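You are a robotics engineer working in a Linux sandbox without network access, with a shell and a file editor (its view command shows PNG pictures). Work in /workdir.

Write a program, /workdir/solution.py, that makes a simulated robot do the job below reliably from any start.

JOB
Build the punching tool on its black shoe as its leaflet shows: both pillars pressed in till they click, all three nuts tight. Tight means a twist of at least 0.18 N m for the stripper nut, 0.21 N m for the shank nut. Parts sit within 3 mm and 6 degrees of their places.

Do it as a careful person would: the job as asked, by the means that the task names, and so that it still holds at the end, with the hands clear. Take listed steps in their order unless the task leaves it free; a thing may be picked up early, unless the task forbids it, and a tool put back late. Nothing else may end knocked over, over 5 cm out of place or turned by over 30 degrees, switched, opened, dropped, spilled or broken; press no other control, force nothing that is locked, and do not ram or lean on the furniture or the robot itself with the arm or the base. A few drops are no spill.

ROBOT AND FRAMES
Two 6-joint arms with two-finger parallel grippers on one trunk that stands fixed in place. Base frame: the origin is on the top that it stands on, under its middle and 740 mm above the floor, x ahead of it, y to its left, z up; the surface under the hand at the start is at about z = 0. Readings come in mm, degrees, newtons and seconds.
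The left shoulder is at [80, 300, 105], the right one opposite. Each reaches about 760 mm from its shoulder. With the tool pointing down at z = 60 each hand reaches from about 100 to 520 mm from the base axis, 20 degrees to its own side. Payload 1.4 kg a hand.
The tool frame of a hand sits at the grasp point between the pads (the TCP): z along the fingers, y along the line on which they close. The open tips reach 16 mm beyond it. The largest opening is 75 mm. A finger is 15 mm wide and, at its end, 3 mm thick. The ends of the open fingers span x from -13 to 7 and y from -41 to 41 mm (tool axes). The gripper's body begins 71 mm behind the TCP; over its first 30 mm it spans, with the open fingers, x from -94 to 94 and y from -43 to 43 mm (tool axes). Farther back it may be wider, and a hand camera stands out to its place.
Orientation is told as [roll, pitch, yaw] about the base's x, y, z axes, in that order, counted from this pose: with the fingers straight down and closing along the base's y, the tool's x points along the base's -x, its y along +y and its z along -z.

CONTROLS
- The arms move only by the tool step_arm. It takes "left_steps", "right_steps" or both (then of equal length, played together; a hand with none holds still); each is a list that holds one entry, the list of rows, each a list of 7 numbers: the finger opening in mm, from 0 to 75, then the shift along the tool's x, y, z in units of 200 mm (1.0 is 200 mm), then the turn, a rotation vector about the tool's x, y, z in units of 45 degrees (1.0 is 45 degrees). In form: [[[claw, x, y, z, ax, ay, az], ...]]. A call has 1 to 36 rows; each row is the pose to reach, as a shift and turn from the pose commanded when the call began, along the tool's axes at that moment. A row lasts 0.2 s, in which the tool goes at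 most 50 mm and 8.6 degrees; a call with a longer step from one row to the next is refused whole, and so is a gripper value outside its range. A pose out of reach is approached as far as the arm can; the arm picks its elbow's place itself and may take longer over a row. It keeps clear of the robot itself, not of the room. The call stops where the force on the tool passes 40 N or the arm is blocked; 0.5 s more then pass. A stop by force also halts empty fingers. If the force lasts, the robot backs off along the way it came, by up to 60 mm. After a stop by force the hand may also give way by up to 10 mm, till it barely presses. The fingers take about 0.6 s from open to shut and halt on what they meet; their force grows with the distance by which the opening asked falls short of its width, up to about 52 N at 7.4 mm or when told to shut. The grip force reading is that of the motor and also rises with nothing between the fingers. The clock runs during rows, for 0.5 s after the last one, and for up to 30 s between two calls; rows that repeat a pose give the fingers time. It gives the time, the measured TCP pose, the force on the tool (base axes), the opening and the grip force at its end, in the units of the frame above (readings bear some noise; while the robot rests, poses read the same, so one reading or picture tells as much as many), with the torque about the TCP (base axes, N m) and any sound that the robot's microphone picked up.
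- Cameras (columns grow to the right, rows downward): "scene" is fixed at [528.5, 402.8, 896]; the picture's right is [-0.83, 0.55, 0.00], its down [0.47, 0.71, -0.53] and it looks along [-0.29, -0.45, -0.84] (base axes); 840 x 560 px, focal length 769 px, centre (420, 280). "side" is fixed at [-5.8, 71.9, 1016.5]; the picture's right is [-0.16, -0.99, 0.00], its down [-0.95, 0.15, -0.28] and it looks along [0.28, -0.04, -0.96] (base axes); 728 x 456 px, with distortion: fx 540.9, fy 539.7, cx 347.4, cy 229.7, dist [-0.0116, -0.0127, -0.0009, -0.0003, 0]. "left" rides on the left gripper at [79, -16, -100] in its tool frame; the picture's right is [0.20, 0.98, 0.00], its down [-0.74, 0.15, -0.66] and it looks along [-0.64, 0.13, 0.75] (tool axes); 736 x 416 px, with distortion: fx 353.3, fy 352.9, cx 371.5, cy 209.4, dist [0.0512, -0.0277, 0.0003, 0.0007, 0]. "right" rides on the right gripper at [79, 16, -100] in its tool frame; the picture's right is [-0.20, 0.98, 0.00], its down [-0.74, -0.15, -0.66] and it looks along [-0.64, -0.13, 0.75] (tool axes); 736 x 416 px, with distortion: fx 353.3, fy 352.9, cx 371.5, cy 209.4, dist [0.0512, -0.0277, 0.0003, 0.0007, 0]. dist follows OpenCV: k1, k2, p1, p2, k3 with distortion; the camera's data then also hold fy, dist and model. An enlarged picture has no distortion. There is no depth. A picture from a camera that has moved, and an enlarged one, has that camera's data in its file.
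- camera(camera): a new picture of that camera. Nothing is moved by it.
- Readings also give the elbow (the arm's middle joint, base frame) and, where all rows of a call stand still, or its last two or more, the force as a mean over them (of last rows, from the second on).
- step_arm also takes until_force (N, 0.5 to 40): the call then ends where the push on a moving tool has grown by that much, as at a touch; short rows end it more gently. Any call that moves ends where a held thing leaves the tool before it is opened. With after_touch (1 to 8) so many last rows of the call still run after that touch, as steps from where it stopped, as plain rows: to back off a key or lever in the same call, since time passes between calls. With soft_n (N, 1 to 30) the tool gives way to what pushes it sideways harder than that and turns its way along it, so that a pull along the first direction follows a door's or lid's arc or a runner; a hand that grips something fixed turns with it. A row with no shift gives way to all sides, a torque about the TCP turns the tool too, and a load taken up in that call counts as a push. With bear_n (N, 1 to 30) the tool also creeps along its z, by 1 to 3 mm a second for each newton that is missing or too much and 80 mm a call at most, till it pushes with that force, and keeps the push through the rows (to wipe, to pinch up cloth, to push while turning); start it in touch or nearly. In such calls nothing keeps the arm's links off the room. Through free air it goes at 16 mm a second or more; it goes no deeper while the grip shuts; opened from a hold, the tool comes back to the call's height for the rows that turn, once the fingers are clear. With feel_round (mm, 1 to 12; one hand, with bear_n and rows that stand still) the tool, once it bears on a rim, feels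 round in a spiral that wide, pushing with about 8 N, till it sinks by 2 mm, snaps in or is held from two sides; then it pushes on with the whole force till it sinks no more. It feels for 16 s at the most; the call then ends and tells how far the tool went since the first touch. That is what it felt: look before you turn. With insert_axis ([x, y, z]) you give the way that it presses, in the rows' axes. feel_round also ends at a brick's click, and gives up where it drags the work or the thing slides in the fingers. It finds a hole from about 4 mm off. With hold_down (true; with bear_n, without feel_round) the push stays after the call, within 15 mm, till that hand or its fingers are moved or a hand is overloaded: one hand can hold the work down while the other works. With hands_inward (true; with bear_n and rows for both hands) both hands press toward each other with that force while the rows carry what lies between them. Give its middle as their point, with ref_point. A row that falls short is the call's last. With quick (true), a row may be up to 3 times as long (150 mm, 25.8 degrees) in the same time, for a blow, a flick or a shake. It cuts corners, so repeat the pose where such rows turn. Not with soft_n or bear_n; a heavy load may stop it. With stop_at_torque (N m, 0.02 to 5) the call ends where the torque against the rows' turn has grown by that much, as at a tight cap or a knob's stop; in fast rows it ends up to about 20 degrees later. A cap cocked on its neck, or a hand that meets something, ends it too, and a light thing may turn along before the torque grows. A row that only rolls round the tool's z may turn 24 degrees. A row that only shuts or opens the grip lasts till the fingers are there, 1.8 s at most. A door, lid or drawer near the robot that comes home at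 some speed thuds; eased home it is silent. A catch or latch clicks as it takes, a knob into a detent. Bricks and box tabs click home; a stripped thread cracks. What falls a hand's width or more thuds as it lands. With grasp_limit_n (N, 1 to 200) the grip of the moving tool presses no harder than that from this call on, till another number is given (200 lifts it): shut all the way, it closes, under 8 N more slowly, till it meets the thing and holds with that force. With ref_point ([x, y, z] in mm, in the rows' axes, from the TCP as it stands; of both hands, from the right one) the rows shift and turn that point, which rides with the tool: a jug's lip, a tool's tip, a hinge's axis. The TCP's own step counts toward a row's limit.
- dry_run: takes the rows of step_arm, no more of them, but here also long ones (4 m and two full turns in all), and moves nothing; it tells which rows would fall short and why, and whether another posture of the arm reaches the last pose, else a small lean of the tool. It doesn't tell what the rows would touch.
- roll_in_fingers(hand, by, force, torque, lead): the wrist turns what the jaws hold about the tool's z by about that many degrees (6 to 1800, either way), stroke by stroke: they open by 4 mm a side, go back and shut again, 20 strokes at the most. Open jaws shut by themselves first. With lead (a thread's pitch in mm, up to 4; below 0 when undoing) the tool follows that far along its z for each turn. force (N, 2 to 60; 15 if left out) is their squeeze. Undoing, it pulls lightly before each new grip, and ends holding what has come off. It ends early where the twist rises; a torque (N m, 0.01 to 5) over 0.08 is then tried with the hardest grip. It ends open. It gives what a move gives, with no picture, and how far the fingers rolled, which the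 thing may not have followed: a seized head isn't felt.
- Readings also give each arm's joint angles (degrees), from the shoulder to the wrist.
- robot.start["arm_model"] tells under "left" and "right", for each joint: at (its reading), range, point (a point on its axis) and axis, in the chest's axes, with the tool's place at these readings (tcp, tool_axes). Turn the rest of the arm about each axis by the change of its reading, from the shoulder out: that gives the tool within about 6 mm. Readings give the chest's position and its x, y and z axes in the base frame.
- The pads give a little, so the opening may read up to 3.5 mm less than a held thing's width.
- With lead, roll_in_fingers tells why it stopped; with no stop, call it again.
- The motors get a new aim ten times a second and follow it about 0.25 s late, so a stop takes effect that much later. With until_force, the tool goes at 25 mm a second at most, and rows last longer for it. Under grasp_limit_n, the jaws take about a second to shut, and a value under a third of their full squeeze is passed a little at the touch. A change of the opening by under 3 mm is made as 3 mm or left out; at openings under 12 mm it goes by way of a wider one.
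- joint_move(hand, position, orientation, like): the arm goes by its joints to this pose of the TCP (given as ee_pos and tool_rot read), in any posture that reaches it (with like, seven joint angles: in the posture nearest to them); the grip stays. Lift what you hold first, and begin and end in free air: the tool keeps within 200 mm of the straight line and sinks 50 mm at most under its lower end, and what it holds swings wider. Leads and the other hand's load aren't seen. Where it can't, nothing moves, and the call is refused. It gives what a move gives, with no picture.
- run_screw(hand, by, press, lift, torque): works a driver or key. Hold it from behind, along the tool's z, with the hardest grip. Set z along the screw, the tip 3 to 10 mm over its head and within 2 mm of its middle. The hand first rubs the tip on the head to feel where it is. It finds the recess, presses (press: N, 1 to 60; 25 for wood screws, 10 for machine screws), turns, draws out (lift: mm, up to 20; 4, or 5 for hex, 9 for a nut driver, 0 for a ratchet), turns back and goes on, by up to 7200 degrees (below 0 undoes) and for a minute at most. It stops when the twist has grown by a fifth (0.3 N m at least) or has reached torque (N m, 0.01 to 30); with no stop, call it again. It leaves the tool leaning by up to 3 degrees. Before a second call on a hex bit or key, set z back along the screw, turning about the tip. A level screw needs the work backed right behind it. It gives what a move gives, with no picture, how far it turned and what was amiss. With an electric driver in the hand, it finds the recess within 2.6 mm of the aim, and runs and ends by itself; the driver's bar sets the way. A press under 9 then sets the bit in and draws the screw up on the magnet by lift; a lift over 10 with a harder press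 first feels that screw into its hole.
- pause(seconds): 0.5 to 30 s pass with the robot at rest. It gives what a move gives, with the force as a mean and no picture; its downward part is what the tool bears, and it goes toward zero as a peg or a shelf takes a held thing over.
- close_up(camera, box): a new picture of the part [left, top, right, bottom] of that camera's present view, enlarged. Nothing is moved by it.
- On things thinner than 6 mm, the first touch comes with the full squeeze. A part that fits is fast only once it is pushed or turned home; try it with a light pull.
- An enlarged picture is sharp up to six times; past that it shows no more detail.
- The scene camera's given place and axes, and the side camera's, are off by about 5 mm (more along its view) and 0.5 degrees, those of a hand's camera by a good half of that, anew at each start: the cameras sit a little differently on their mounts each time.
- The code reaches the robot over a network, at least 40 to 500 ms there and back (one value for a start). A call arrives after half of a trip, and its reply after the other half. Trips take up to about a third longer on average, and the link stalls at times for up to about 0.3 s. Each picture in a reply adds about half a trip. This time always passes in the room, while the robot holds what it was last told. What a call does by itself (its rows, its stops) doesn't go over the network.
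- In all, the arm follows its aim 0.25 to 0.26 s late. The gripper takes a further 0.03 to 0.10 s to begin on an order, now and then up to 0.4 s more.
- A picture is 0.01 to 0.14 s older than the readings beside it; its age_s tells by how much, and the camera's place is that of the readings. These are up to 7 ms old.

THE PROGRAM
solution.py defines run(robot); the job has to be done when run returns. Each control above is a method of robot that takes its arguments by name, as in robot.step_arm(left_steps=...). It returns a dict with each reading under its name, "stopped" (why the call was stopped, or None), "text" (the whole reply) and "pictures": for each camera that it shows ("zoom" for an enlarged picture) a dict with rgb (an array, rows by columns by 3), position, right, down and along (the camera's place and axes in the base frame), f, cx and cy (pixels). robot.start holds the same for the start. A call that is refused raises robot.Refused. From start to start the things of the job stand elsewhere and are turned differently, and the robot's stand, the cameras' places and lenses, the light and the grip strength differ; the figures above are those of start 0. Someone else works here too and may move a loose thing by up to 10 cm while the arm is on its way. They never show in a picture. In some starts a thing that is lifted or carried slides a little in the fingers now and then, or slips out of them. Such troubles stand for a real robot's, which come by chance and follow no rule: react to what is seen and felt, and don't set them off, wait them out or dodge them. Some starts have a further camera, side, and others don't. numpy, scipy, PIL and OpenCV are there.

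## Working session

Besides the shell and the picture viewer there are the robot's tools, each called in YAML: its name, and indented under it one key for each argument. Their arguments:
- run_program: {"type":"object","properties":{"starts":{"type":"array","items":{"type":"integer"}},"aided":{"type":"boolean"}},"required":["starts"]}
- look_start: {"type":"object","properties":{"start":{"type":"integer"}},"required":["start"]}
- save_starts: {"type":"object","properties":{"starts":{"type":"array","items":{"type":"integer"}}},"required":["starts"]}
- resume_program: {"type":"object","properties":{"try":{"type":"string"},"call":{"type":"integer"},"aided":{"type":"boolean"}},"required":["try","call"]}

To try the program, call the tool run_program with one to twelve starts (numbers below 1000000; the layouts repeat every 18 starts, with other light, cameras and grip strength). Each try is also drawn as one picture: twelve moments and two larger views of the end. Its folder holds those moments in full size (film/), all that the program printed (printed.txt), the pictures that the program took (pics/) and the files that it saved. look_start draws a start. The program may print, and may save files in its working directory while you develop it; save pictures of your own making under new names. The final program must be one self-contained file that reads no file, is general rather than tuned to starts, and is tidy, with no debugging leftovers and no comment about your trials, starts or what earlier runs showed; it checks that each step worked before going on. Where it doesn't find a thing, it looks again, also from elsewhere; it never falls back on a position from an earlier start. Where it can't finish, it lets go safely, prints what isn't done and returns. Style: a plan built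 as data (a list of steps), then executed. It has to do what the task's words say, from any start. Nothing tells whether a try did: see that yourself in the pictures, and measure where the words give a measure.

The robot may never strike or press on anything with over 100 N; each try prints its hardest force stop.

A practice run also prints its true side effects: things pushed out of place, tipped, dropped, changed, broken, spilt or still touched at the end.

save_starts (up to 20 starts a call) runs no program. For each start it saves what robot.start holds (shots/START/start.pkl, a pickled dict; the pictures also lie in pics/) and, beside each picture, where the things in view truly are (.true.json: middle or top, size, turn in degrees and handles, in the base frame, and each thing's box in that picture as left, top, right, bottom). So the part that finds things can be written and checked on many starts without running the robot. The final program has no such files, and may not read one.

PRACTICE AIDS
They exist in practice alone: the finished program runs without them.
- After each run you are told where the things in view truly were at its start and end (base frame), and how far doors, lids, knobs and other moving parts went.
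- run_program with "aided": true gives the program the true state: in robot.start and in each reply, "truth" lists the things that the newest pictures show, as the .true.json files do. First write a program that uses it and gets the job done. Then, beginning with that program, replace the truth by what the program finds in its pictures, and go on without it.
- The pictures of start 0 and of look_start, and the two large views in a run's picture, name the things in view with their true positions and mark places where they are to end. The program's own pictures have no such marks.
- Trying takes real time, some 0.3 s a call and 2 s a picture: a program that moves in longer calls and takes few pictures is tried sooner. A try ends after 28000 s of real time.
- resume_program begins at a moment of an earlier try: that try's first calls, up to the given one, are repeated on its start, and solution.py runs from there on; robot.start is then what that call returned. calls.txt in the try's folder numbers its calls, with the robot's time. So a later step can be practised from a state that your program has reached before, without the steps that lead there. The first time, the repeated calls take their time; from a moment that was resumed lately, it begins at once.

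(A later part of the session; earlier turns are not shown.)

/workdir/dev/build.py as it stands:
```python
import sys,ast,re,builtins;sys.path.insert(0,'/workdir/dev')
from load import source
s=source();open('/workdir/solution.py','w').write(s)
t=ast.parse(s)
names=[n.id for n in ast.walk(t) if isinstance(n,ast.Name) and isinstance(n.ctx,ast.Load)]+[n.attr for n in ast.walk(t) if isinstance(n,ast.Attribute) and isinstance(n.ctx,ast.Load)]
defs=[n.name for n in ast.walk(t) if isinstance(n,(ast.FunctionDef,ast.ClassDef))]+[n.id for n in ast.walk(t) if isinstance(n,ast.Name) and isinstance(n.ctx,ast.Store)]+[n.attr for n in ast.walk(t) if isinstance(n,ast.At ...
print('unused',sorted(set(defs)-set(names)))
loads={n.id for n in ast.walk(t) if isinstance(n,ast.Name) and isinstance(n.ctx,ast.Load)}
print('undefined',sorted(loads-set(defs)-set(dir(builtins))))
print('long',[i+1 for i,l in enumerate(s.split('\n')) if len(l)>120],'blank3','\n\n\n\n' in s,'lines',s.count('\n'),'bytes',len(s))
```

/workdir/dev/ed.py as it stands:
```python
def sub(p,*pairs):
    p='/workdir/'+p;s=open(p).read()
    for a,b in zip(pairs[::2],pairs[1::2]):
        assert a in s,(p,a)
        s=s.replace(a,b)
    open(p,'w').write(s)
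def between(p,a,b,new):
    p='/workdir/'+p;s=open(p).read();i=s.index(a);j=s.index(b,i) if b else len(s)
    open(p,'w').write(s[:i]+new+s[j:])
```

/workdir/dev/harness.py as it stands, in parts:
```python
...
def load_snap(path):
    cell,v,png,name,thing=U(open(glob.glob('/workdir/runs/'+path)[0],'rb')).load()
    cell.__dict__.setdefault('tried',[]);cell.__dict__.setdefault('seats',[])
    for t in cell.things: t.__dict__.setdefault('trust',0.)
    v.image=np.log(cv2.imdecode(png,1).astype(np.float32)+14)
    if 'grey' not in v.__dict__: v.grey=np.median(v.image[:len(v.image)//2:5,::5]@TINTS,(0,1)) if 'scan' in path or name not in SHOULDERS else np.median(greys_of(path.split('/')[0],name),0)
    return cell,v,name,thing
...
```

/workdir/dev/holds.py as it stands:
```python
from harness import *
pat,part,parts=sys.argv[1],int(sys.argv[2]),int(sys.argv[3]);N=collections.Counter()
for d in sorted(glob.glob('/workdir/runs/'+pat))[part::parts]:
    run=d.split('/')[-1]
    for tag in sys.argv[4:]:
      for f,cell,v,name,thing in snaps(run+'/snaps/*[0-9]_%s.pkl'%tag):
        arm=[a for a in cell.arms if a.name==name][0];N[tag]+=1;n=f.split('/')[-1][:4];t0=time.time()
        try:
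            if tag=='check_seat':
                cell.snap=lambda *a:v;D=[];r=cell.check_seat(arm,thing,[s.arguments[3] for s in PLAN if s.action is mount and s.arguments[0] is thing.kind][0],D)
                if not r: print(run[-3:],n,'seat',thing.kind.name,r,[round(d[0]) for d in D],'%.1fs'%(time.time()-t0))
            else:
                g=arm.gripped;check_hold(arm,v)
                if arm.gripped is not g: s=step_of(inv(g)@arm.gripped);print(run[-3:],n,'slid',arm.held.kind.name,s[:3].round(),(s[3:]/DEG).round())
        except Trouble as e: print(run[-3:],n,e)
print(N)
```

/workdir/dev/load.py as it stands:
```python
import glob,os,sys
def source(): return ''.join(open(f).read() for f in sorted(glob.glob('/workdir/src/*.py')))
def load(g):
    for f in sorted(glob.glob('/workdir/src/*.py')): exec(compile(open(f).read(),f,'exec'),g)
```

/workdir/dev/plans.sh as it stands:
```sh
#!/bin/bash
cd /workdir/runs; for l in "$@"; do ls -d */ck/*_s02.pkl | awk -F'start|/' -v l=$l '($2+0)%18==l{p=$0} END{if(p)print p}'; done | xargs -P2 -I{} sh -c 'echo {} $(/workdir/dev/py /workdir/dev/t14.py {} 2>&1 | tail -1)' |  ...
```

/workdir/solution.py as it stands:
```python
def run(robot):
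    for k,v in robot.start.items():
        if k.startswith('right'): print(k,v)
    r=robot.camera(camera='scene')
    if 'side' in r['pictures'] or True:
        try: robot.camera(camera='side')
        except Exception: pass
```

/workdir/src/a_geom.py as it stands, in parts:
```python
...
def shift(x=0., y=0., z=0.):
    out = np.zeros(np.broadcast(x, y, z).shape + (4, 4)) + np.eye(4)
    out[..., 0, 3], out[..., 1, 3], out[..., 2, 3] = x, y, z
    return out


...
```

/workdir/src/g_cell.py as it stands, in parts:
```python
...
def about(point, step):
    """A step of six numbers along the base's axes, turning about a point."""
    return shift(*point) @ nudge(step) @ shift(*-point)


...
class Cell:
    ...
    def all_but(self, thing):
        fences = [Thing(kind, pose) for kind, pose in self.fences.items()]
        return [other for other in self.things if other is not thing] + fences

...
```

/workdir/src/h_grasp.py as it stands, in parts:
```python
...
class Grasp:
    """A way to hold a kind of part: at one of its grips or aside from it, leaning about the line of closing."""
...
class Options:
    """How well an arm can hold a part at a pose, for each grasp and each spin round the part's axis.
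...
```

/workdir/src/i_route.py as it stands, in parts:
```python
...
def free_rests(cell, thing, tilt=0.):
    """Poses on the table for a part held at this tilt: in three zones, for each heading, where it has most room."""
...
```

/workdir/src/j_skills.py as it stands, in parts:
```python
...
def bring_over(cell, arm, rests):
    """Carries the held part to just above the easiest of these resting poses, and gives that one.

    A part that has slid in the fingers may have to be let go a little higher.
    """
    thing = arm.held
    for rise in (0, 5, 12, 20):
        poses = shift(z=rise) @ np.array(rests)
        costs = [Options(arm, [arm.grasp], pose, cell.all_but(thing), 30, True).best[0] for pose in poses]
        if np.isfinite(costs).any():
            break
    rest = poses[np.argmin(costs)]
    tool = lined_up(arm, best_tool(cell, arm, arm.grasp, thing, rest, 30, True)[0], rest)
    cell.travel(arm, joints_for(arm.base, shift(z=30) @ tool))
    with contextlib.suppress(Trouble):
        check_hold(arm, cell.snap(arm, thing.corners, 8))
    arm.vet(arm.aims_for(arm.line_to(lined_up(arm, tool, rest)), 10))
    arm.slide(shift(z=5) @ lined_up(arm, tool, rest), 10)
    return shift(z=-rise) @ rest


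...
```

View /workdir/pics/m.png

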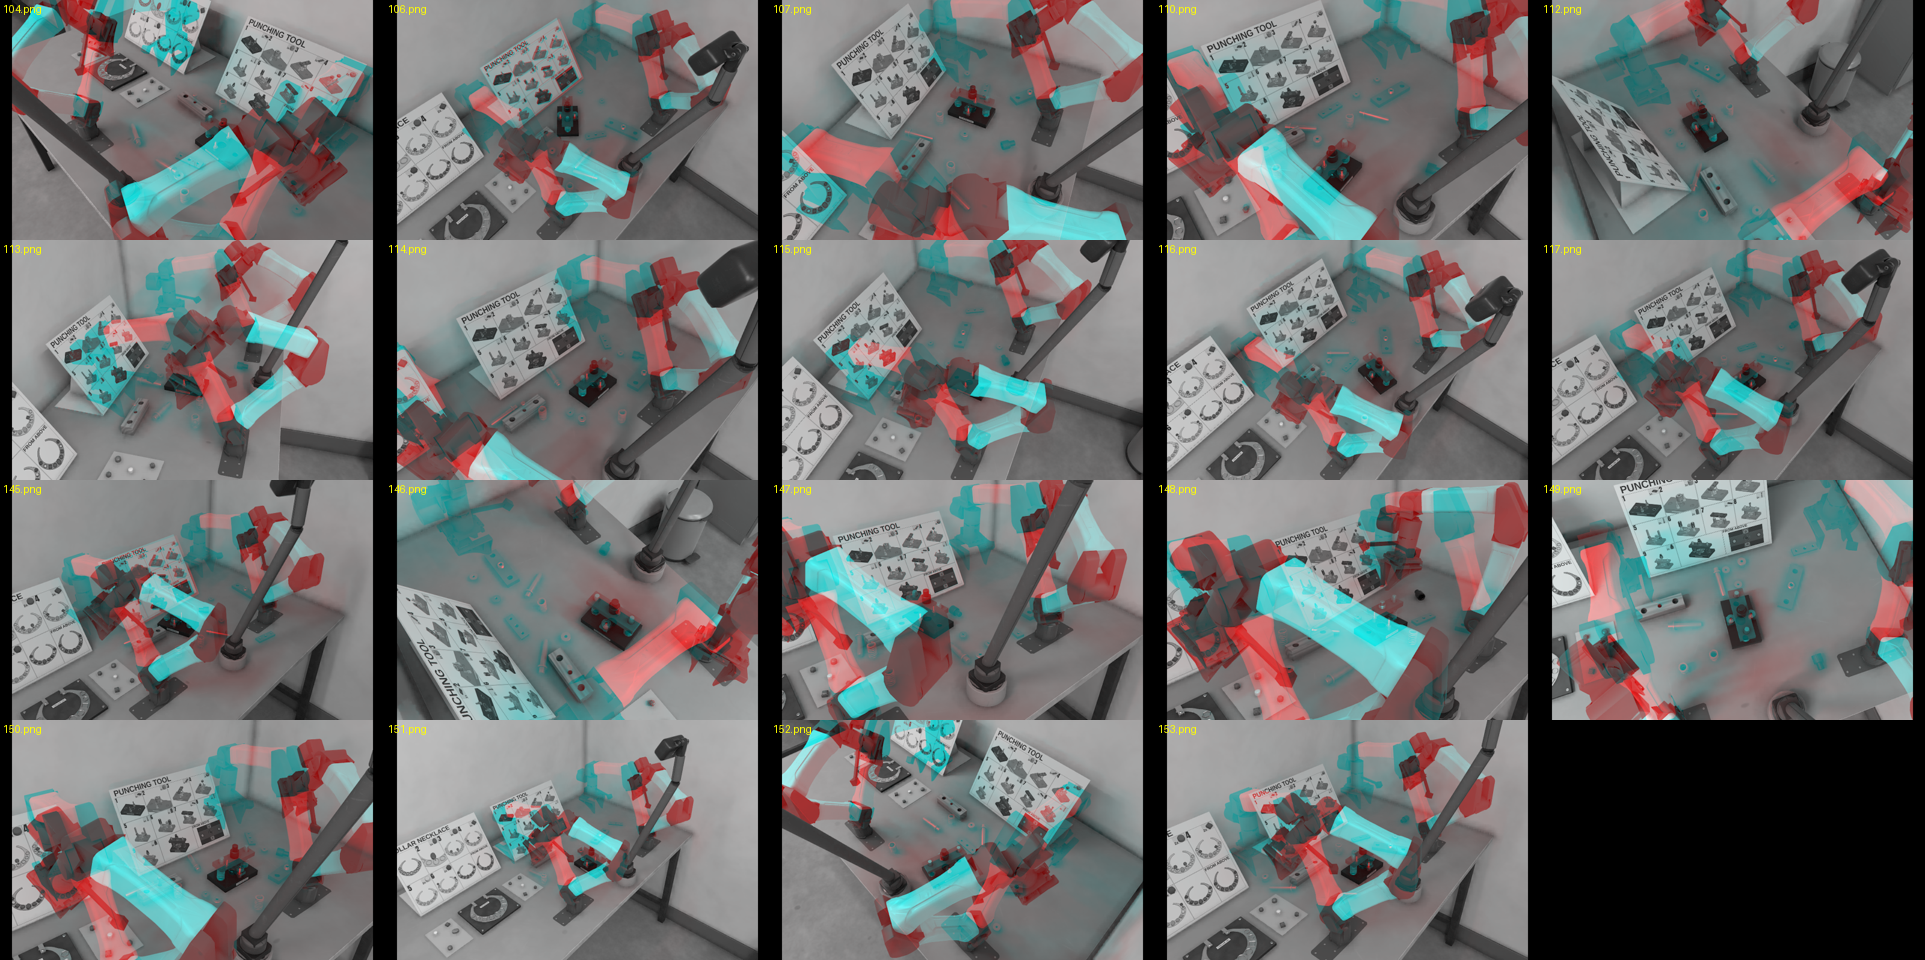

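```bash
cd /workdir && cat > /tmp/e.py <<'E'
from ed import *
sub('src/j_skills.py','''    A part that has slid in the fingers may have to be let go a little higher.
''','''    A part that has slid in the fingers may have to be let go a little higher, or with one end raised.
''','''    for rise in (0, 5, 12, 20):
        poses = shift(z=rise) @ np.array(rests)
''','''    for rise, lean in ((0, 0), (5, 0), (12, 0), (20, 0), (20, .4), (28, .55)):
        poses = shift(z=rise) @ np.array(rests) @ about(thing.kind.middle, [0, 0, 0, 0, -lean, 0])
''','''    return shift(z=-rise) @ rest
''','''    return rests[np.argmin(costs)]
''')
E
dev/py /tmp/e.py; cat > /tmp/t.py <<'E'
from harness import *
S=json.load(open('/workdir/dev/punch_snaps.json'))
for f in [f for f in S if re.search('start(125|128|84)',f) and 'take' in f]:
    cell,v,name,_=load_snap(f);a=[a for a in cell.arms if a.name==name][0];thing=a.held;o=[]
    for tilt in(-30,-15,0,15,30,45):
        g=Grasp(PUNCH,*PUNCH.grips[0],tilt*DEG);rests=free_rests(cell,thing,g.tilt)
        for rise,lean in ((0,0),(5,0),(12,0),(20,0),(20,.4),(28,.55),(99,0)):
            poses=shift(z=rise)@np.array(rests)@about(thing.kind.middle,[0,0,0,0,-lean,0])
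            c=[Options(a,[g],p,cell.all_but(thing),30,True).best[0] for p in poses]
            if np.isfinite(c).any(): break
        o.append((tilt,rise,lean,round(float(poses[0][2,3]))))
    print(f,o)
E
dev/py /tmp/t.py; time dev/plans.sh 0 1 2 3 4 5 6 7 8 9 10 11 12 13 14 15 16 17
```

```text
053_start84/snaps/0593_take.pkl [(-30, 20, 0.4, 12), (-15, 20, 0.4, 12), (0, 28, 0.55, 15), (15, 20, 0.4, 12), (30, 20, 0, 24), (45, 0, 0, 4)]
057_start125/snaps/0601_take.pkl [(-30, 20, 0.4, 12), (-15, 20, 0.4, 12), (0, 28, 0.55, 15), (15, 20, 0.4, 12), (30, 20, 0, 24), (45, 0, 0, 4)]
057_start128/snaps/0698_take.pkl [(-30, 20, 0.4, 12), (-15, 20, 0.4, 12), (0, 28, 0.55, 15), (15, 20, 0.4, 12), (30, 20, 0, 24), (45, 0, 0, 4)]
057_start144 TypeError: next_leg() takes 3 positional arguments but 4 were given
054_start109 TypeError: next_leg() takes 3 positional arguments but 4 were given
057_start128 TypeError: next_leg() takes 3 positional arguments but 4 were given
054_start111 TypeError: next_leg() takes 3 positional arguments but 4 were given
048_start94 TypeError: next_leg() takes 3 positional arguments but 4 were given
053_start95 TypeError: next_leg() takes 3 positional arguments but 4 were given
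040_start60 TypeError: next_leg() takes 3 positional arguments but 4 were given
057_start133 TypeError: next_leg() takes 3 positional arguments but 4 were given
040_start62 TypeError: next_leg() takes 3 positional arguments but 4 were given
043_start81 TypeError: next_leg() takes 3 positional arguments but 4 were given
054_start100 TypeError: next_leg() takes 3 positional arguments but 4 were given
054_start101 TypeError: next_leg() takes 3 positional arguments but 4 were given
057_start121 TypeError: next_leg() takes 3 positional arguments but 4 were given
056_start120 TypeError: next_leg() takes 3 positional arguments but 4 were given
057_start122 TypeError: next_leg() takes 3 positional arguments but 4 were given
057_start123 TypeError: next_leg() takes 3 positional arguments but 4 were given
057_start124 TypeError: next_leg() takes 3 positional arguments but 4 were given
057_start125 TypeError: next_leg() takes 3 positional arguments but 4 were given
real	0m6.082s
user	0m10.175s
sys	0m1.329s
```

```bash
cd /workdir; cat dev/t14.py
```

```text
from harness import *
c,first=restore(sys.argv[1]);c.fences.pop(UNSEEN,None);c.last_seen=None
if len(c.all_of(LEAFLET))>1: c.fences[NEXT_JOB]=c.all_of(LEAFLET)[1].pose
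for step in PLAN[first:]:
    if step.action is mount:
        kind,count,seats,lead=step.arguments;t0=time.time()
        taken=[t.seat[:2,3] for t in c.fitted() if t.kind is kind];seats=[s for s in seats if not any(np.allclose(s[:2,3],p) for p in taken)];o=[]
        for _ in range(5):
            try: l=next_leg(c,[t for t in c.loose() if t.kind is kind],seats,lead)
            except Trouble as e: o.append(str(e));break
            o.append('%s%.0f'%(l.thing.kind.name[-3:],l.cost));l.thing.pose=l.end.pose;l.thing.propped=False
            if l.end.seat is not None: l.thing.seat=l.end.seat;break
        print('>'.join(o),end='|')
    if step.action is tighten:
        nut=[n for n in c.fitted(step.arguments[0]) if not n.fast][0];nut.fast=True
        try: h=Screwing(c,nut,nut.seat,1);print('s%d'%(np.ptp(h.spins)/DEG),end='|')
        except Trouble as e: print(e,end=' | ')
        nut.seat=shift(*nut.seat[:2,3],step.arguments[1]);nut.pose=c.shoe.pose@nut.seat
print()
```

```bash
cd /workdir && sed -i 's/try: l=next_leg(c,\[t for t in c.loose() if t.kind is kind\],seats,lead)/try: c.seats=seats;l=next_leg(c,[t for t in c.loose() if t.kind is kind],lead)/' dev/t14.py && time dev/plans.sh 0 1 2 3 4 5 6 7 8 9 10 11 12 13 14 15 16 17
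```

```text
057_start144 die4|bar3|nut2|s240|nut2|s240|lar5|lar11|ing3|ing4|ate4|nch7|nut5|s225|
054_start109 die4|bar6>bar3|nut2|s240|nut2|s239|lar8|lar12|ing4|ing4|ate4|nch4|nut9|s230|
057_start128 die3|bar5|nut3|s245|nut3|s244|lar7|lar7|ing3|ing4|ate6|nch4|nut2>nut7|s239|
048_start94 die5|bar3|nut2|s244|nut3|s245|lar5|lar14>lar6|ing3|ing2>ing3|ate3|nch4|nut2>nut5|s239|
054_start111 die4|bar3|nut2|s239|nut2|s234|lar10|lar2>lar8|ing4|ing4|ate5|nch6|nut5|s155|
053_start95 die5|bar4|nut2|s240|nut3|s240|lar7|lar2>lar9|ing4|ing4|ate3|nch4|nut7|s240|
040_start60 die3|bar3|nut2|s245|nut2|s244|lar11|lar3>lar7|ing4|ing5|ate3|nch5|nut5|s245|
057_start133 die3|bar3|nut2|s244|nut2|s245|lar3>lar5|lar25>lar12|ing3|ing5|ate3|nch4|nut8|s239|
040_start62 die4|bar3|nut2|s239|nut4|s244|lar5|lar2>lar12|ing3|ing4|ate3|nch4|nut5|s244|
043_start81 die3|bar3|nut2|s240|nut2|s240|lar8|lar2>lar7|ing3|ing4|ate4|nch4|nut6|s239|
054_start101 die4|bar3|nut2|s245|nut2|s245|lar6|lar3>lar7|ing4|ing4|ate3|nch4|nut6|s240|
056_start120 die3|bar3|nut2|s239|nut2|s240|lar6|lar2>lar6|ing3|ing8|ate4|nch4|nut5|s239|
054_start100 die4|bar3|nut2|s244|nut3|s250|lar3>lar7|lar4>lar12|ing4|ing5|ate3|nch7|nut2>nut5|s244|
057_start121 die3|bar3|nut2|s245|nut2|s240|lar5|lar8|ing3|ing3|ate3|nch4|nut8|s240|
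057_start122 lar2>die3|bar3|nut2|s239|nut3|s240|lar7|lar8|ing4|ing5|ate3|nch7|nut6|s240|
057_start123 die4|bar4|nut2|s239|nut2|s240|lar6|lar7|ing3|ing6|ate4|nch7|nut2>nut5|s225|
057_start125 die3|bar2|nut2|s245|nut2|s239|lar7|lar9|ing3|ing4|ate3|nch4|nut7|s239|
057_start124 die4|bar3|nut2|s240|nut2|s240|lar7|lar12|ing3|ing4|ate4|nch7|nut7>nut5|s210|
real	5m53.904s
user	11m16.351s
sys	0m7.933s
```

```bash
cd /workdir && dev/py /workdir/dev/holds.py '054*' 0 1 check_seat | tail -15; dev/py /workdir/dev/build.py && cp solution.py keep/v066.py && cp -r src keep/src066
```

```text
100 0549 seat spring False [0] 1.4s
100 0609 seat punch False [0] 1.7s
101 0612 seat punch False [0] 1.6s
102 0620 seat punch False [0] 1.5s
103 0358 seat stripper nut False [0] 0.6s
103 0610 seat punch False [0] 1.6s
105 0219 seat stripper nut False [0] 0.5s
108 0270 seat stripper nut False [0] 0.5s
109 0263 seat stripper nut False [0] 0.5s
109 0630 seat punch False [0] 1.6s
111 0407 seat stripper nut False [0] 0.6s
Counter({'check_seat': 89})
unused ['_']
undefined ['trouble']
long [] blank3 False lines 2410 bytes 121510
```

run_program:
  starts: [154,155,156,157,158,159,160,161,162,163]

```text
start 154: the program ran to its end; ended at 1258 s after 765 calls; force stops 0; side effects: none; picture: runs/066_start154/film.png
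truly, at the start (base frame, mm): die shoe middle [185.0, -144.0, 28.0], turned 167.0 degrees; die spring middle [323.0, -24.0, 22.0], turned -82.0 degrees; die spring middle [222.0, 29.0, 22.0], turned 33.0 degrees; round die middle [163.0, 32.0, 11.0], turned 53.0 degrees; stripper bar middle [422.0, -217.0, 5.0], turned -85.0 degrees; punch plate middle [282.0, -341.0, 13.0], turned 85.0 degrees; round punch middle [400.0, 45.0, 37.0], turned -90.0 degrees; guide pillar middle [418.0, -137.0, 11.0], turned 37.0 degrees; stripper nut middle [391.0, -54.0, 7.0], turned 99.0 degrees; guide pillar middle [388.0, 154.0, 11.0], turned -15.0 degrees; stripper nut middle [201.0, -303.0, 7.0], turned -113.0 degrees; shank nut middle [383.0, -489.0, 15.0], turned -141.0 degrees; hexagon stone middle [386.0, 278.0, 9.0], turned -76.0 degrees; round stone middle [384.0, 222.0, 10.0], turned -90.0 degrees; small round stone middle [332.0, 250.0, 9.0], turned -90.0 degrees; square stone middle [280.0, 280.0, 9.0], turned -70.0 degrees
truly, at the end (base frame, mm): die shoe middle [185.0, -144.0, 28.0], turned 167.0 degrees; die spring middle [131.0, -132.0, 46.0], turned 101.0 degrees; die spring middle [240.0, -157.0, 46.0], turned 35.0 degrees; round die middle [185.0, -144.0, 21.0], turned -5.0 degrees; stripper bar middle [185.0, -145.0, 39.0], turned -13.0 degrees; punch plate middle [185.0, -144.0, 81.0], turned -13.0 degrees; round punch middle [185.0, -145.0, 72.0], turned -95.0 degrees; guide pillar middle [239.0, -157.0, 55.0], turned -88.0 degrees; stripper nut middle [192.0, -115.0, 51.0], turned 93.0 degrees; guide pillar middle [132.0, -132.0, 55.0], turned 76.0 degrees; stripper nut middle [179.0, -174.0, 51.0], turned -101.0 degrees; shank nut middle [185.0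, -144.0, 107.0], turned -109.0 degrees; square stone middle [280.0, 280.0, 9.0], turned -70.0 degrees; hexagon stone middle [278.0, 220.0, 9.0], turned -50.0 degrees; small round stone middle [332.0, 250.0, 9.0], turned -90.0 degrees; hexagon stone middle [386.0, 278.0, 9.0], turned -76.0 degrees
put on the second stripper nut: the fingers missed the stripper nut
The punching tool is built.

start 155: the program ran to its end; ended at 47 s after 68 calls; force stops 0; side effects: none; picture: runs/066_start155/film.png
truly, at the start (base frame, mm): die shoe middle [332.0, -175.0, 28.0], turned 96.0 degrees; die spring middle [283.0, -28.0, 22.0], turned -2.0 degrees; die spring middle [169.0, 34.0, 22.0], turned 136.0 degrees; round die middle [357.0, 46.0, 11.0], turned 12.0 degrees; stripper bar middle [386.0, -435.0, 5.0], turned -93.0 degrees; punch plate middle [162.0, -118.0, 13.0], turned 67.0 degrees; round punch middle [400.0, -5.0, 37.0], turned -90.0 degrees; guide pillar middle [473.0, 82.0, 11.0], turned 0.0 degrees; stripper nut middle [296.0, -370.0, 7.0], turned -115.0 degrees; guide pillar middle [331.0, 117.0, 11.0], turned 180.0 degrees; stripper nut middle [419.0, -193.0, 7.0], turned 128.0 degrees; shank nut middle [440.0, -272.0, 15.0], turned 47.0 degrees; hexagon stone middle [386.0, 228.0, 9.0], turned -76.0 degrees; round stone middle [384.0, 172.0, 10.0], turned -90.0 degrees; square stone middle [280.0, 230.0, 9.0], turned -70.0 degrees; punching tool leaflet middle [584.0, -300.0, 133.0], turned -91.0 degrees
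truly, at the end (base frame, mm): die shoe middle [332.0, -175.0, 28.0], turned 96.0 degrees; die spring middle [283.0, -28.0, 22.0], turned -2.0 degrees; die spring middle [169.0, 34.0, 22.0], turned 136.0 degrees; round die middle [357.0, 46.0, 11.0], turned 12.0 degrees; stripper bar middle [386.0, -435.0, 5.0], turned -93.0 degrees; punch plate middle [162.0, -118.0, 13.0], turned 67.0 degrees; round punch middle [400.0, -5.0, 37.0], turned -90.0 degrees; guide pillar middle [473.0, 82.0, 11.0], turned 0.0 degrees; stripper nut middle [296.0, -370.0, 7.0], turned -115.0 degrees; guide pillar middle [331.0, 117.0, 11.0], turned 180.0 degrees; stripper nut middle [419.0, -193.0, 7.0], turned 128.0 degrees; shank nut middle [440.0, -272.0, 15.0], turned 47.0 degrees; square stone middle [280.0, 230.0, 9.0], turned -70.0 degrees; hexagon stone middle [278.0, 170.0, 9.0], turned -50.0 degrees; small round stone middle [332.0, 200.0, 9.0], turned -90.0 degrees; hexagon stone middle [386.0, 228.0, 9.0], turned -76.0 degrees
find the shoe: attempt to get argmin of an empty sequence
find the shoe: attempt to get argmin of an empty sequence
find the shoe: attempt to get argmin of an empty sequence
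find the shoe: attempt to get argmin of an empty sequence
find the shoe: attempt to get argmin of an empty sequence
find the shoe: attempt to get argmin of an empty sequence
find the shoe: attempt to get argmin of an empty sequence
find the shoe: attempt to get argmin of an empty sequence
Not done: find the shoe; find the parts; set the die into the shoe; lay the stripper bar on the studs; put on the first stripper nut; tighten the first stripper nut; put on the second stripper nut; tighten the second stripper nut; stand the first pillar in its bore; press the first pillar till it clicks; stand the second pillar in its bore; press the second pillar till it clicks; slip the first spring over its pillar; slip the second spring over its pillar; slide the punch plate onto the pillars; drop the punch through the plate; put on the shank nut; tighten the shank nut; take the hands clear

start 156: the program ran to its end; ended at 1084 s after 693 calls; force stops 0; side effects: none; picture: runs/066_start156/film.png
truly, at the start (base frame, mm): die shoe middle [268.0, -26.0, 28.0], turned -87.0 degrees; die spring middle [312.0, 240.0, 22.0], turned -42.0 degrees; die spring middle [254.0, 225.0, 22.0], turned -53.0 degrees; round die middle [351.0, 53.0, 11.0], turned 113.0 degrees; stripper bar middle [160.0, 80.0, 5.0], turned -30.0 degrees; punch plate middle [216.0, -236.0, 13.0], turned -106.0 degrees; round punch middle [350.0, 195.0, 37.0], turned -90.0 degrees; guide pillar middle [287.0, 101.0, 11.0], turned 102.0 degrees; stripper nut middle [79.0, -54.0, 7.0], turned -138.0 degrees; guide pillar middle [159.0, 183.0, 11.0], turned 142.0 degrees; stripper nut middle [324.0, -195.0, 7.0], turned -8.0 degrees; shank nut middle [346.0, -293.0, 15.0],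 turned 40.0 degrees; round stone middle [334.0, 372.0, 10.0], turned -90.0 degrees; hexagon stone middle [336.0, 428.0, 9.0], turned -76.0 degrees; punching tool leaflet middle [529.0, -28.0, 133.0], turned -86.0 degrees; necklace leaflet middle [559.0, 590.0, 133.0], turned -90.0 degrees
truly, at the end (base frame, mm): die shoe middle [268.0, -26.0, 28.0], turned -87.0 degrees; die spring middle [272.0, -81.0, 46.0], turned -61.0 degrees; die spring middle [265.0, 29.0, 46.0], turned -84.0 degrees; round die middle [268.0, -27.0, 21.0], turned 55.0 degrees; stripper bar middle [268.0, -26.0, 39.0], turned 93.0 degrees; punch plate middle [268.0, -26.0, 81.0], turned -88.0 degrees; round punch middle [268.0, -26.0, 72.0], turned -118.0 degrees; guide pillar middle [271.0, -81.0, 55.0], turned -177.0 degrees; stripper nut middle [298.0, -25.0, 51.0], turned -112.0 degrees; guide pillar middle [265.0, 29.0, 55.0], turned 168.0 degrees; stripper nut middle [238.0, -28.0, 51.0], turned -24.0 degrees; shank nut middle [268.0, -26.0, 107.0], turned 144.0 degrees; round stone middle [334.0, 372.0, 10.0], turned -90.0 degrees; hexagon stone middle [336.0, 428.0, 9.0], turned -76.0 degrees; necklace leaflet middle [559.0, 590.0, 133.0], turned -90.0 degrees
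The punching tool is built.

start 157: the program ran to its end; ended at 1080 s after 715 calls; force stops 0; side effects: none; picture: runs/066_start157/film.png
truly, at the start (base frame, mm): die shoe middle [343.0, -198.0, 28.0], turned -90.0 degrees; die spring middle [150.0, -59.0, 22.0], turned -4.0 degrees; die spring middle [235.0, 66.0, 22.0], turned 98.0 degrees; round die middle [155.0, 94.0, 11.0], turned -83.0 degrees; stripper bar middle [403.0, -447.0, 5.0], turned 42.0 degrees; punch plate middle [196.0, -174.0, 13.0], turned -118.0 degrees; round punch middle [400.0, 45.0, 37.0], turned -90.0 degrees; guide pillar middle [301.0, 23.0, 11.0], turned -99.0 degrees; stripper nut middle [313.0, -415.0, 7.0], turned 147.0 degrees; guide pillar middle [486.0, 134.0, 11.0], turned 90.0 degrees; stripper nut middle [138.0, -435.0, 7.0], turned -72.0 degrees; shank nut middle [438.0, -219.0, 15.0], turned -52.0 degrees; hexagon stone middle [386.0, 278.0, 9.0], turned -76.0 degrees; round stone middle [384.0, 222.0, 10.0], turned -90.0 degrees; small round stone middle [332.0, 250.0, 9.0], turned -90.0 degrees; square stone middle [280.0, 280.0, 9.0], turned -70.0 degrees
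truly, at the end (base frame, mm): die shoe middle [343.0, -198.0, 28.0], turned -90.0 degrees; die spring middle [344.0, -253.0, 46.0], turned -94.0 degrees; die spring middle [343.0, -143.0, 46.0], turned -67.0 degrees; round die middle [343.0, -198.0, 21.0], turned 126.0 degrees; stripper bar middle [343.0, -198.0, 39.0], turned 91.0 degrees; punch plate middle [343.0, -198.0, 81.0], turned 90.0 degrees; round punch middle [343.0, -198.0, 72.0], turned -121.0 degrees; guide pillar middle [344.0, -253.0, 55.0], turned -103.0 degrees; stripper nut middle [313.0, -198.0, 51.0], turned -131.0 degrees; guide pillar middle [343.0, -143.0, 55.0], turned -164.0 degrees; stripper nut middle [373.0, -198.0, 51.0], turned 24.0 degrees; shank nut middle [343.0, -198.0, 107.0], turned 109.0 degrees; square stone middle [280.0, 280.0, 9.0], turned -70.0 degrees; hexagon stone middle [278.0, 220.0, 9.0], turned -50.0 degrees; small round stone middle [332.0, 250.0, 9.0], turned -90.0 degrees; hexagon stone middle [386.0, 278.0, 9.0], turned -76.0 degrees
The punching tool is built.

start 158: the program ran to its end; ended at 979 s after 688 calls; force stops 0; side effects: none; picture: runs/066_start158/film.png
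truly, at the start (base frame, mm): die shoe middle [330.0, -50.0, 28.0], turned -90.0 degrees; die spring middle [469.0, 74.0, 22.0], turned 147.0 degrees; die spring middle [120.0, -108.0, 22.0], turned -10.0 degrees; round die middle [153.0, -46.0, 11.0], turned -81.0 degrees; stripper bar middle [221.0, -17.0, 5.0], turned 15.0 degrees; punch plate middle [377.0, -231.0, 13.0], turned -94.0 degrees; round punch middle [400.0, 145.0, 37.0], turned -90.0 degrees; guide pillar middle [150.0, 6.0, 20.0], turned 91.0 degrees; stripper nut middle [407.0, 19.0, 7.0], turned 133.0 degrees; guide pillar middle [166.0, 184.0, 11.0], turned 67.0 degrees; stripper nut middle [311.0, -337.0, 7.0], turned -179.0 degrees; shank nut middle [260.0, -198.0, 15.0], turned 44.0 degrees; round stone middle [384.0, 322.0, 10.0], turned -90.0 degrees; hexagon stone middle [386.0, 378.0, 9.0], turned -76.0 degrees; small round stone middle [332.0, 350.0, 9.0], turned -90.0 degrees; hexagon stone middle [278.0, 320.0, 9.0], turned -50.0 degrees
truly, at the end (base frame, mm): die shoe middle [330.0, -50.0, 28.0], turned -90.0 degrees; die spring middle [330.0, -106.0, 46.0], turned 100.0 degrees; die spring middle [331.0, 5.0, 46.0], turned -175.0 degrees; round die middle [330.0, -50.0, 21.0], turned -112.0 degrees; stripper bar middle [329.0, -50.0, 39.0], turned -90.0 degrees; punch plate middle [330.0, -50.0, 81.0], turned -91.0 degrees; round punch middle [330.0, -50.0, 72.0], turned -106.0 degrees; guide pillar middle [330.0, -105.0, 55.0], turned -166.0 degrees; stripper nut middle [360.0, -50.0, 51.0], turned 111.0 degrees; guide pillar middle [330.0, 5.0, 55.0], turned -164.0 degrees; stripper nut middle [300.0, -50.0, 51.0], turned 150.0 degrees; shank nut middle [330.0, -50.0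, 107.0], turned 144.0 degrees; hexagon stone middle [278.0, 320.0, 9.0], turned -50.0 degrees; small round stone middle [332.0, 350.0, 9.0], turned -90.0 degrees; round stone middle [384.0, 322.0, 10.0], turned -90.0 degrees; hexagon stone middle [386.0, 378.0, 9.0], turned -76.0 degrees
The punching tool is built.

start 159: the program ran to its end; ended at 1135 s after 691 calls; force stops 0; side effects: none; picture: runs/066_start159/film.png
truly, at the start (base frame, mm): die shoe middle [346.0, -54.0, 28.0], turned -93.0 degrees; die spring middle [235.0, 124.0, 22.0], turned -121.0 degrees; die spring middle [453.0, 70.0, 22.0], turned -26.0 degrees; round die middle [333.0, 93.0, 11.0], turned -177.0 degrees; stripper bar middle [450.0, -71.0, 5.0], turned 147.0 degrees; punch plate middle [208.0, -239.0, 13.0], turned -34.0 degrees; round punch middle [400.0, 145.0, 37.0], turned -90.0 degrees; guide pillar middle [263.0, -98.0, 11.0], turned -32.0 degrees; stripper nut middle [459.0, -182.0, 7.0], turned 129.0 degrees; guide pillar middle [209.0, -45.0, 11.0], turned 79.0 degrees; stripper nut middle [261.0, -39.0, 7.0], turned -13.0 degrees; shank nut middle [385.0, -295.0, 15.0], turned 145.0 degrees; round stone middle [384.0, 322.0, 10.0], turned -90.0 degrees; hexagon stone middle [386.0, 378.0, 9.0], turned -76.0 degrees; small round stone middle [332.0, 350.0, 9.0], turned -90.0 degrees; hexagon stone middle [278.0, 320.0, 9.0], turned -50.0 degrees
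truly, at the end (base frame, mm): die shoe middle [345.0, -54.0, 28.0], turned -93.0 degrees; die spring middle [349.0, 1.0, 46.0], turned -138.0 degrees; die spring middle [343.0, -109.0, 46.0], turned -27.0 degrees; round die middle [345.0, -54.0, 21.0], turned 150.0 degrees; stripper bar middle [345.0, -55.0, 39.0], turned 87.0 degrees; punch plate middle [345.0, -54.0, 81.0], turned 87.0 degrees; round punch middle [345.0, -54.0, 72.0], turned -113.0 degrees; guide pillar middle [343.0, -109.0, 55.0], turned -168.0 degrees; stripper nut middle [315.0, -53.0, 51.0], turned 132.0 degrees; guide pillar middle [348.0, 0.0, 55.0], turned -171.0 degrees; stripper nut middle [375.0, -56.0, 51.0], turned -36.0 degrees; shank nut middle [345.0, -54.0, 107.0], turned 166.0 degrees; square stone middle [280.0, 380.0, 9.0], turned -70.0 degrees; hexagon stone middle [278.0, 320.0, 9.0], turned -50.0 degrees; small round stone middle [332.0, 350.0, 9.0], turned -90.0 degrees; hexagon stone middle [386.0, 378.0, 9.0], turned -76.0 degrees
The punching tool is built.

start 160: the program ran to its end; ended at 1197 s after 834 calls; force stops 0; side effects: none; picture: runs/066_start160/film.png
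truly, at the start (base frame, mm): die shoe middle [340.0, -19.0, 28.0], turned 134.0 degrees; die spring middle [394.0, 294.0, 22.0], turned -177.0 degrees; die spring middle [114.0, 207.0, 22.0], turned 88.0 degrees; round die middle [276.0, 136.0, 11.0], turned 115.0 degrees; stripper bar middle [205.0, -46.0, 5.0], turned -34.0 degrees; punch plate middle [141.0, -147.0, 13.0], turned 13.0 degrees; round punch middle [350.0, 145.0, 37.0], turned -90.0 degrees; guide pillar middle [164.0, 79.0, 11.0], turned 93.0 degrees; stripper nut middle [417.0, -185.0, 7.0], turned -41.0 degrees; guide pillar middle [112.0, 123.0, 11.0], turned 21.0 degrees; stripper nut middle [306.0, -206.0, 7.0], turned 143.0 degrees; shank nut middle [-4.0, -101.0, 15.0], turned -93.0 degrees; round stone middle [334.0, 322.0, 10.0], turned -90.0 degrees; hexagon stone middle [336.0, 378.0, 9.0], turned -76.0 degrees; small round stone middle [282.0, 350.0, 9.0], turned -90.0 degrees; hexagon stone middle [228.0, 320.0, 9.0], turned -50.0 degrees
truly, at the end (base frame, mm): die shoe middle [340.0, -19.0, 28.0], turned 134.0 degrees; die spring middle [302.0, 21.0, 46.0], turned 151.0 degrees; die spring middle [378.0, -58.0, 46.0], turned 41.0 degrees; round die middle [339.0, -19.0, 21.0], turned 83.0 degrees; stripper bar middle [339.0, -19.0, 39.0], turned -46.0 degrees; punch plate middle [340.0, -19.0, 81.0], turned -46.0 degrees; round punch middle [340.0, -19.0, 72.0], turned -107.0 degrees; guide pillar middle [301.0, 20.0, 55.0], turned -166.0 degrees; stripper nut middle [361.0, 2.0, 51.0], turned -34.0 degrees; guide pillar middle [378.0, -59.0, 55.0], turned -180.0 degrees; stripper nut middle [318.0, -40.0, 51.0], turned 121.0 degrees; shank nut middle [340.0, -19.0, 107.0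], turned 168.0 degrees; square stone middle [230.0, 380.0, 9.0], turned -70.0 degrees; hexagon stone middle [228.0, 320.0, 9.0], turned -50.0 degrees; small round stone middle [282.0, 350.0, 9.0], turned -90.0 degrees; hexagon stone middle [336.0, 378.0, 9.0], turned -76.0 degrees
lay the stripper bar on the studs: the fingers missed the stripper bar
tighten the second stripper nut: the fingers missed the stripper nut
tighten the second stripper nut: the fingers missed the stripper nut
put on the shank nut: the fingers missed the shank nut
The punching tool is built.

start 161: the program ran to its end; ended at 942 s after 669 calls; force stops 0; side effects: none; picture: runs/066_start161/film.png
truly, at the start (base frame, mm): die shoe middle [326.0, -230.0, 28.0], turned 179.0 degrees; die spring middle [280.0, 29.0, 22.0], turned 126.0 degrees; die spring middle [410.0, -143.0, 22.0], turned 105.0 degrees; round die middle [301.0, -116.0, 11.0], turned -72.0 degrees; stripper bar middle [327.0, -360.0, 5.0], turned -170.0 degrees; punch plate middle [165.0, -415.0, 13.0], turned 54.0 degrees; round punch middle [400.0, 45.0, 37.0], turned -90.0 degrees; guide pillar middle [222.0, 102.0, 11.0], turned 159.0 degrees; stripper nut middle [433.0, -424.0, 7.0], turned 48.0 degrees; guide pillar middle [440.0, -51.0, 11.0], turned -170.0 degrees; stripper nut middle [397.0, -364.0, 7.0], turned -95.0 degrees; shank nut middle [155.0, -141.0, 15.0], turned 43.0 degrees; hexagon stone middle [386.0, 278.0, 9.0], turned -76.0 degrees; round stone middle [384.0, 222.0, 10.0], turned -90.0 degrees; small round stone middle [332.0, 250.0, 9.0], turned -90.0 degrees; square stone middle [280.0, 280.0, 9.0], turned -70.0 degrees
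truly, at the end (base frame, mm): die shoe middle [326.0, -230.0, 28.0], turned 179.0 degrees; die spring middle [271.0, -229.0, 46.0], turned 79.0 degrees; die spring middle [382.0, -231.0, 46.0], turned 58.0 degrees; round die middle [326.0, -230.0, 21.0], turned -104.0 degrees; stripper bar middle [326.0, -231.0, 39.0], turned 179.0 degrees; punch plate middle [326.0, -230.0, 81.0], turned 178.0 degrees; round punch middle [326.0, -230.0, 72.0], turned -125.0 degrees; guide pillar middle [271.0, -229.0, 55.0], turned -123.0 degrees; stripper nut middle [325.0, -260.0, 51.0], turned 55.0 degrees; guide pillar middle [381.0, -232.0, 55.0], turned -107.0 degrees; stripper nut middle [327.0, -200.0, 51.0], turned -90.0 degrees; shank nut middle [326.0, -230.0, 107.0], turned -151.0 degrees; square stone middle [280.0, 280.0, 9.0], turned -70.0 degrees; small round stone middle [332.0, 250.0, 9.0], turned -90.0 degrees; hexagon stone middle [386.0, 278.0, 9.0], turned -76.0 degrees; round stone middle [384.0, 222.0, 10.0], turned -90.0 degrees
The punching tool is built.

start 162: the program ran to its end; ended at 1389 s after 902 calls; force stops 0; side effects: none; picture: runs/066_start162/film.png
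truly, at the start (base frame, mm): die shoe middle [330.0, -50.0, 28.0], turned -90.0 degrees; die spring middle [231.0, -39.0, 22.0], turned -11.0 degrees; die spring middle [476.0, -7.0, 22.0], turned -32.0 degrees; round die middle [217.0, 118.0, 11.0], turned -98.0 degrees; stripper bar middle [277.0, -242.0, 5.0], turned -111.0 degrees; punch plate middle [112.0, -110.0, 13.0], turned 135.0 degrees; round punch middle [400.0, 145.0, 37.0], turned -90.0 degrees; guide pillar middle [443.0, 104.0, 11.0], turned -83.0 degrees; stripper nut middle [479.0, -284.0, 7.0], turned -78.0 degrees; guide pillar middle [442.0, -199.0, 11.0], turned 160.0 degrees; stripper nut middle [394.0, -292.0, 7.0], turned 89.0 degrees; shank nut middle [241.0, -105.0, 15.0], turned -55.0 degrees; round stone middle [384.0, 322.0, 10.0], turned -90.0 degrees; hexagon stone middle [386.0, 378.0, 9.0], turned -76.0 degrees; small round stone middle [332.0, 350.0, 9.0], turned -90.0 degrees; hexagon stone middle [278.0, 320.0, 9.0], turned -50.0 degrees
truly, at the end (base frame, mm): die shoe middle [330.0, -50.0, 28.0], turned -90.0 degrees; die spring middle [330.0, -105.0, 46.0], turned -144.0 degrees; die spring middle [330.0, 5.0, 46.0], turned -17.0 degrees; round die middle [330.0, -50.0, 21.0], turned 83.0 degrees; stripper bar middle [329.0, -51.0, 39.0], turned -90.0 degrees; punch plate middle [330.0, -50.0, 81.0], turned 89.0 degrees; round punch middle [330.0, -50.0, 72.0], turned -107.0 degrees; guide pillar middle [330.0, 5.0, 55.0], turned 150.0 degrees; stripper nut middle [360.0, -50.0, 51.0], turned -53.0 degrees; guide pillar middle [330.0, -105.0, 55.0], turned -91.0 degrees; stripper nut middle [300.0, -50.0, 51.0], turned 110.0 degrees; shank nut middle [330.0, -50.0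, 107.0], turned 169.0 degrees; hexagon stone middle [278.0, 320.0, 9.0], turned -50.0 degrees; small round stone middle [332.0, 350.0, 9.0], turned -90.0 degrees; round stone middle [384.0, 322.0, 10.0], turned -90.0 degrees; hexagon stone middle [386.0, 378.0, 9.0], turned -76.0 degrees
slip the first spring over its pillar: the spring does not go onto its seat
slip the first spring over its pillar: the right arm cannot reach along its way
The punching tool is built.

start 163: the program ran to its end; ended at 1118 s after 684 calls; force stops 0; side effects: none; picture: runs/066_start163/film.png
truly, at the start (base frame, mm): die shoe middle [295.0, -7.0, 28.0], turned -164.0 degrees; die spring middle [159.0, 119.0, 22.0], turned 37.0 degrees; die spring middle [143.0, 15.0, 22.0], turned 134.0 degrees; round die middle [382.0, 171.0, 11.0], turned 156.0 degrees; stripper bar middle [-10.0, -200.0, 5.0], turned 168.0 degrees; punch plate middle [262.0, -430.0, 13.0], turned -9.0 degrees; round punch middle [300.0, 145.0, 37.0], turned -90.0 degrees; guide pillar middle [343.0, 178.0, 11.0], turned 162.0 degrees; stripper nut middle [334.0, -258.0, 7.0], turned 46.0 degrees; guide pillar middle [136.0, -80.0, 11.0], turned -148.0 degrees; stripper nut middle [185.0, -158.0, 7.0], turned 145.0 degrees; shank nut middle [289.0, -159.0, 15.0], turned -136.0 degrees; round stone middle [284.0, 322.0, 10.0], turned -90.0 degrees; hexagon stone middle [286.0, 378.0, 9.0], turned -76.0 degrees; small round stone middle [232.0, 350.0, 9.0], turned -90.0 degrees; hexagon stone middle [178.0, 320.0, 9.0], turned -50.0 degrees
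truly, at the end (base frame, mm): die shoe middle [295.0, -7.0, 28.0], turned -164.0 degrees; die spring middle [243.0, -23.0, 46.0], turned 40.0 degrees; die spring middle [348.0, 8.0, 46.0], turned 165.0 degrees; round die middle [295.0, -7.0, 21.0], turned -9.0 degrees; stripper bar middle [295.0, -8.0, 39.0], turned -164.0 degrees; punch plate middle [295.0, -8.0, 81.0], turned 16.0 degrees; round punch middle [295.0, -8.0, 72.0], turned -133.0 degrees; guide pillar middle [348.0, 8.0, 55.0], turned 9.0 degrees; stripper nut middle [304.0, -36.0, 51.0], turned 98.0 degrees; guide pillar middle [242.0, -23.0, 55.0], turned -58.0 degrees; stripper nut middle [287.0, 21.0, 51.0], turned 95.0 degrees; shank nut middle [295.0, -8.0, 107.0], turned 172.0 degrees; small round stone middle [232.0, 350.0, 9.0], turned -90.0 degrees; hexagon stone middle [178.0, 320.0, 9.0], turned -50.0 degrees; hexagon stone middle [286.0, 378.0, 9.0], turned -76.0 degrees; round stone middle [284.0, 322.0, 10.0], turned -90.0 degrees
The punching tool is built.
```

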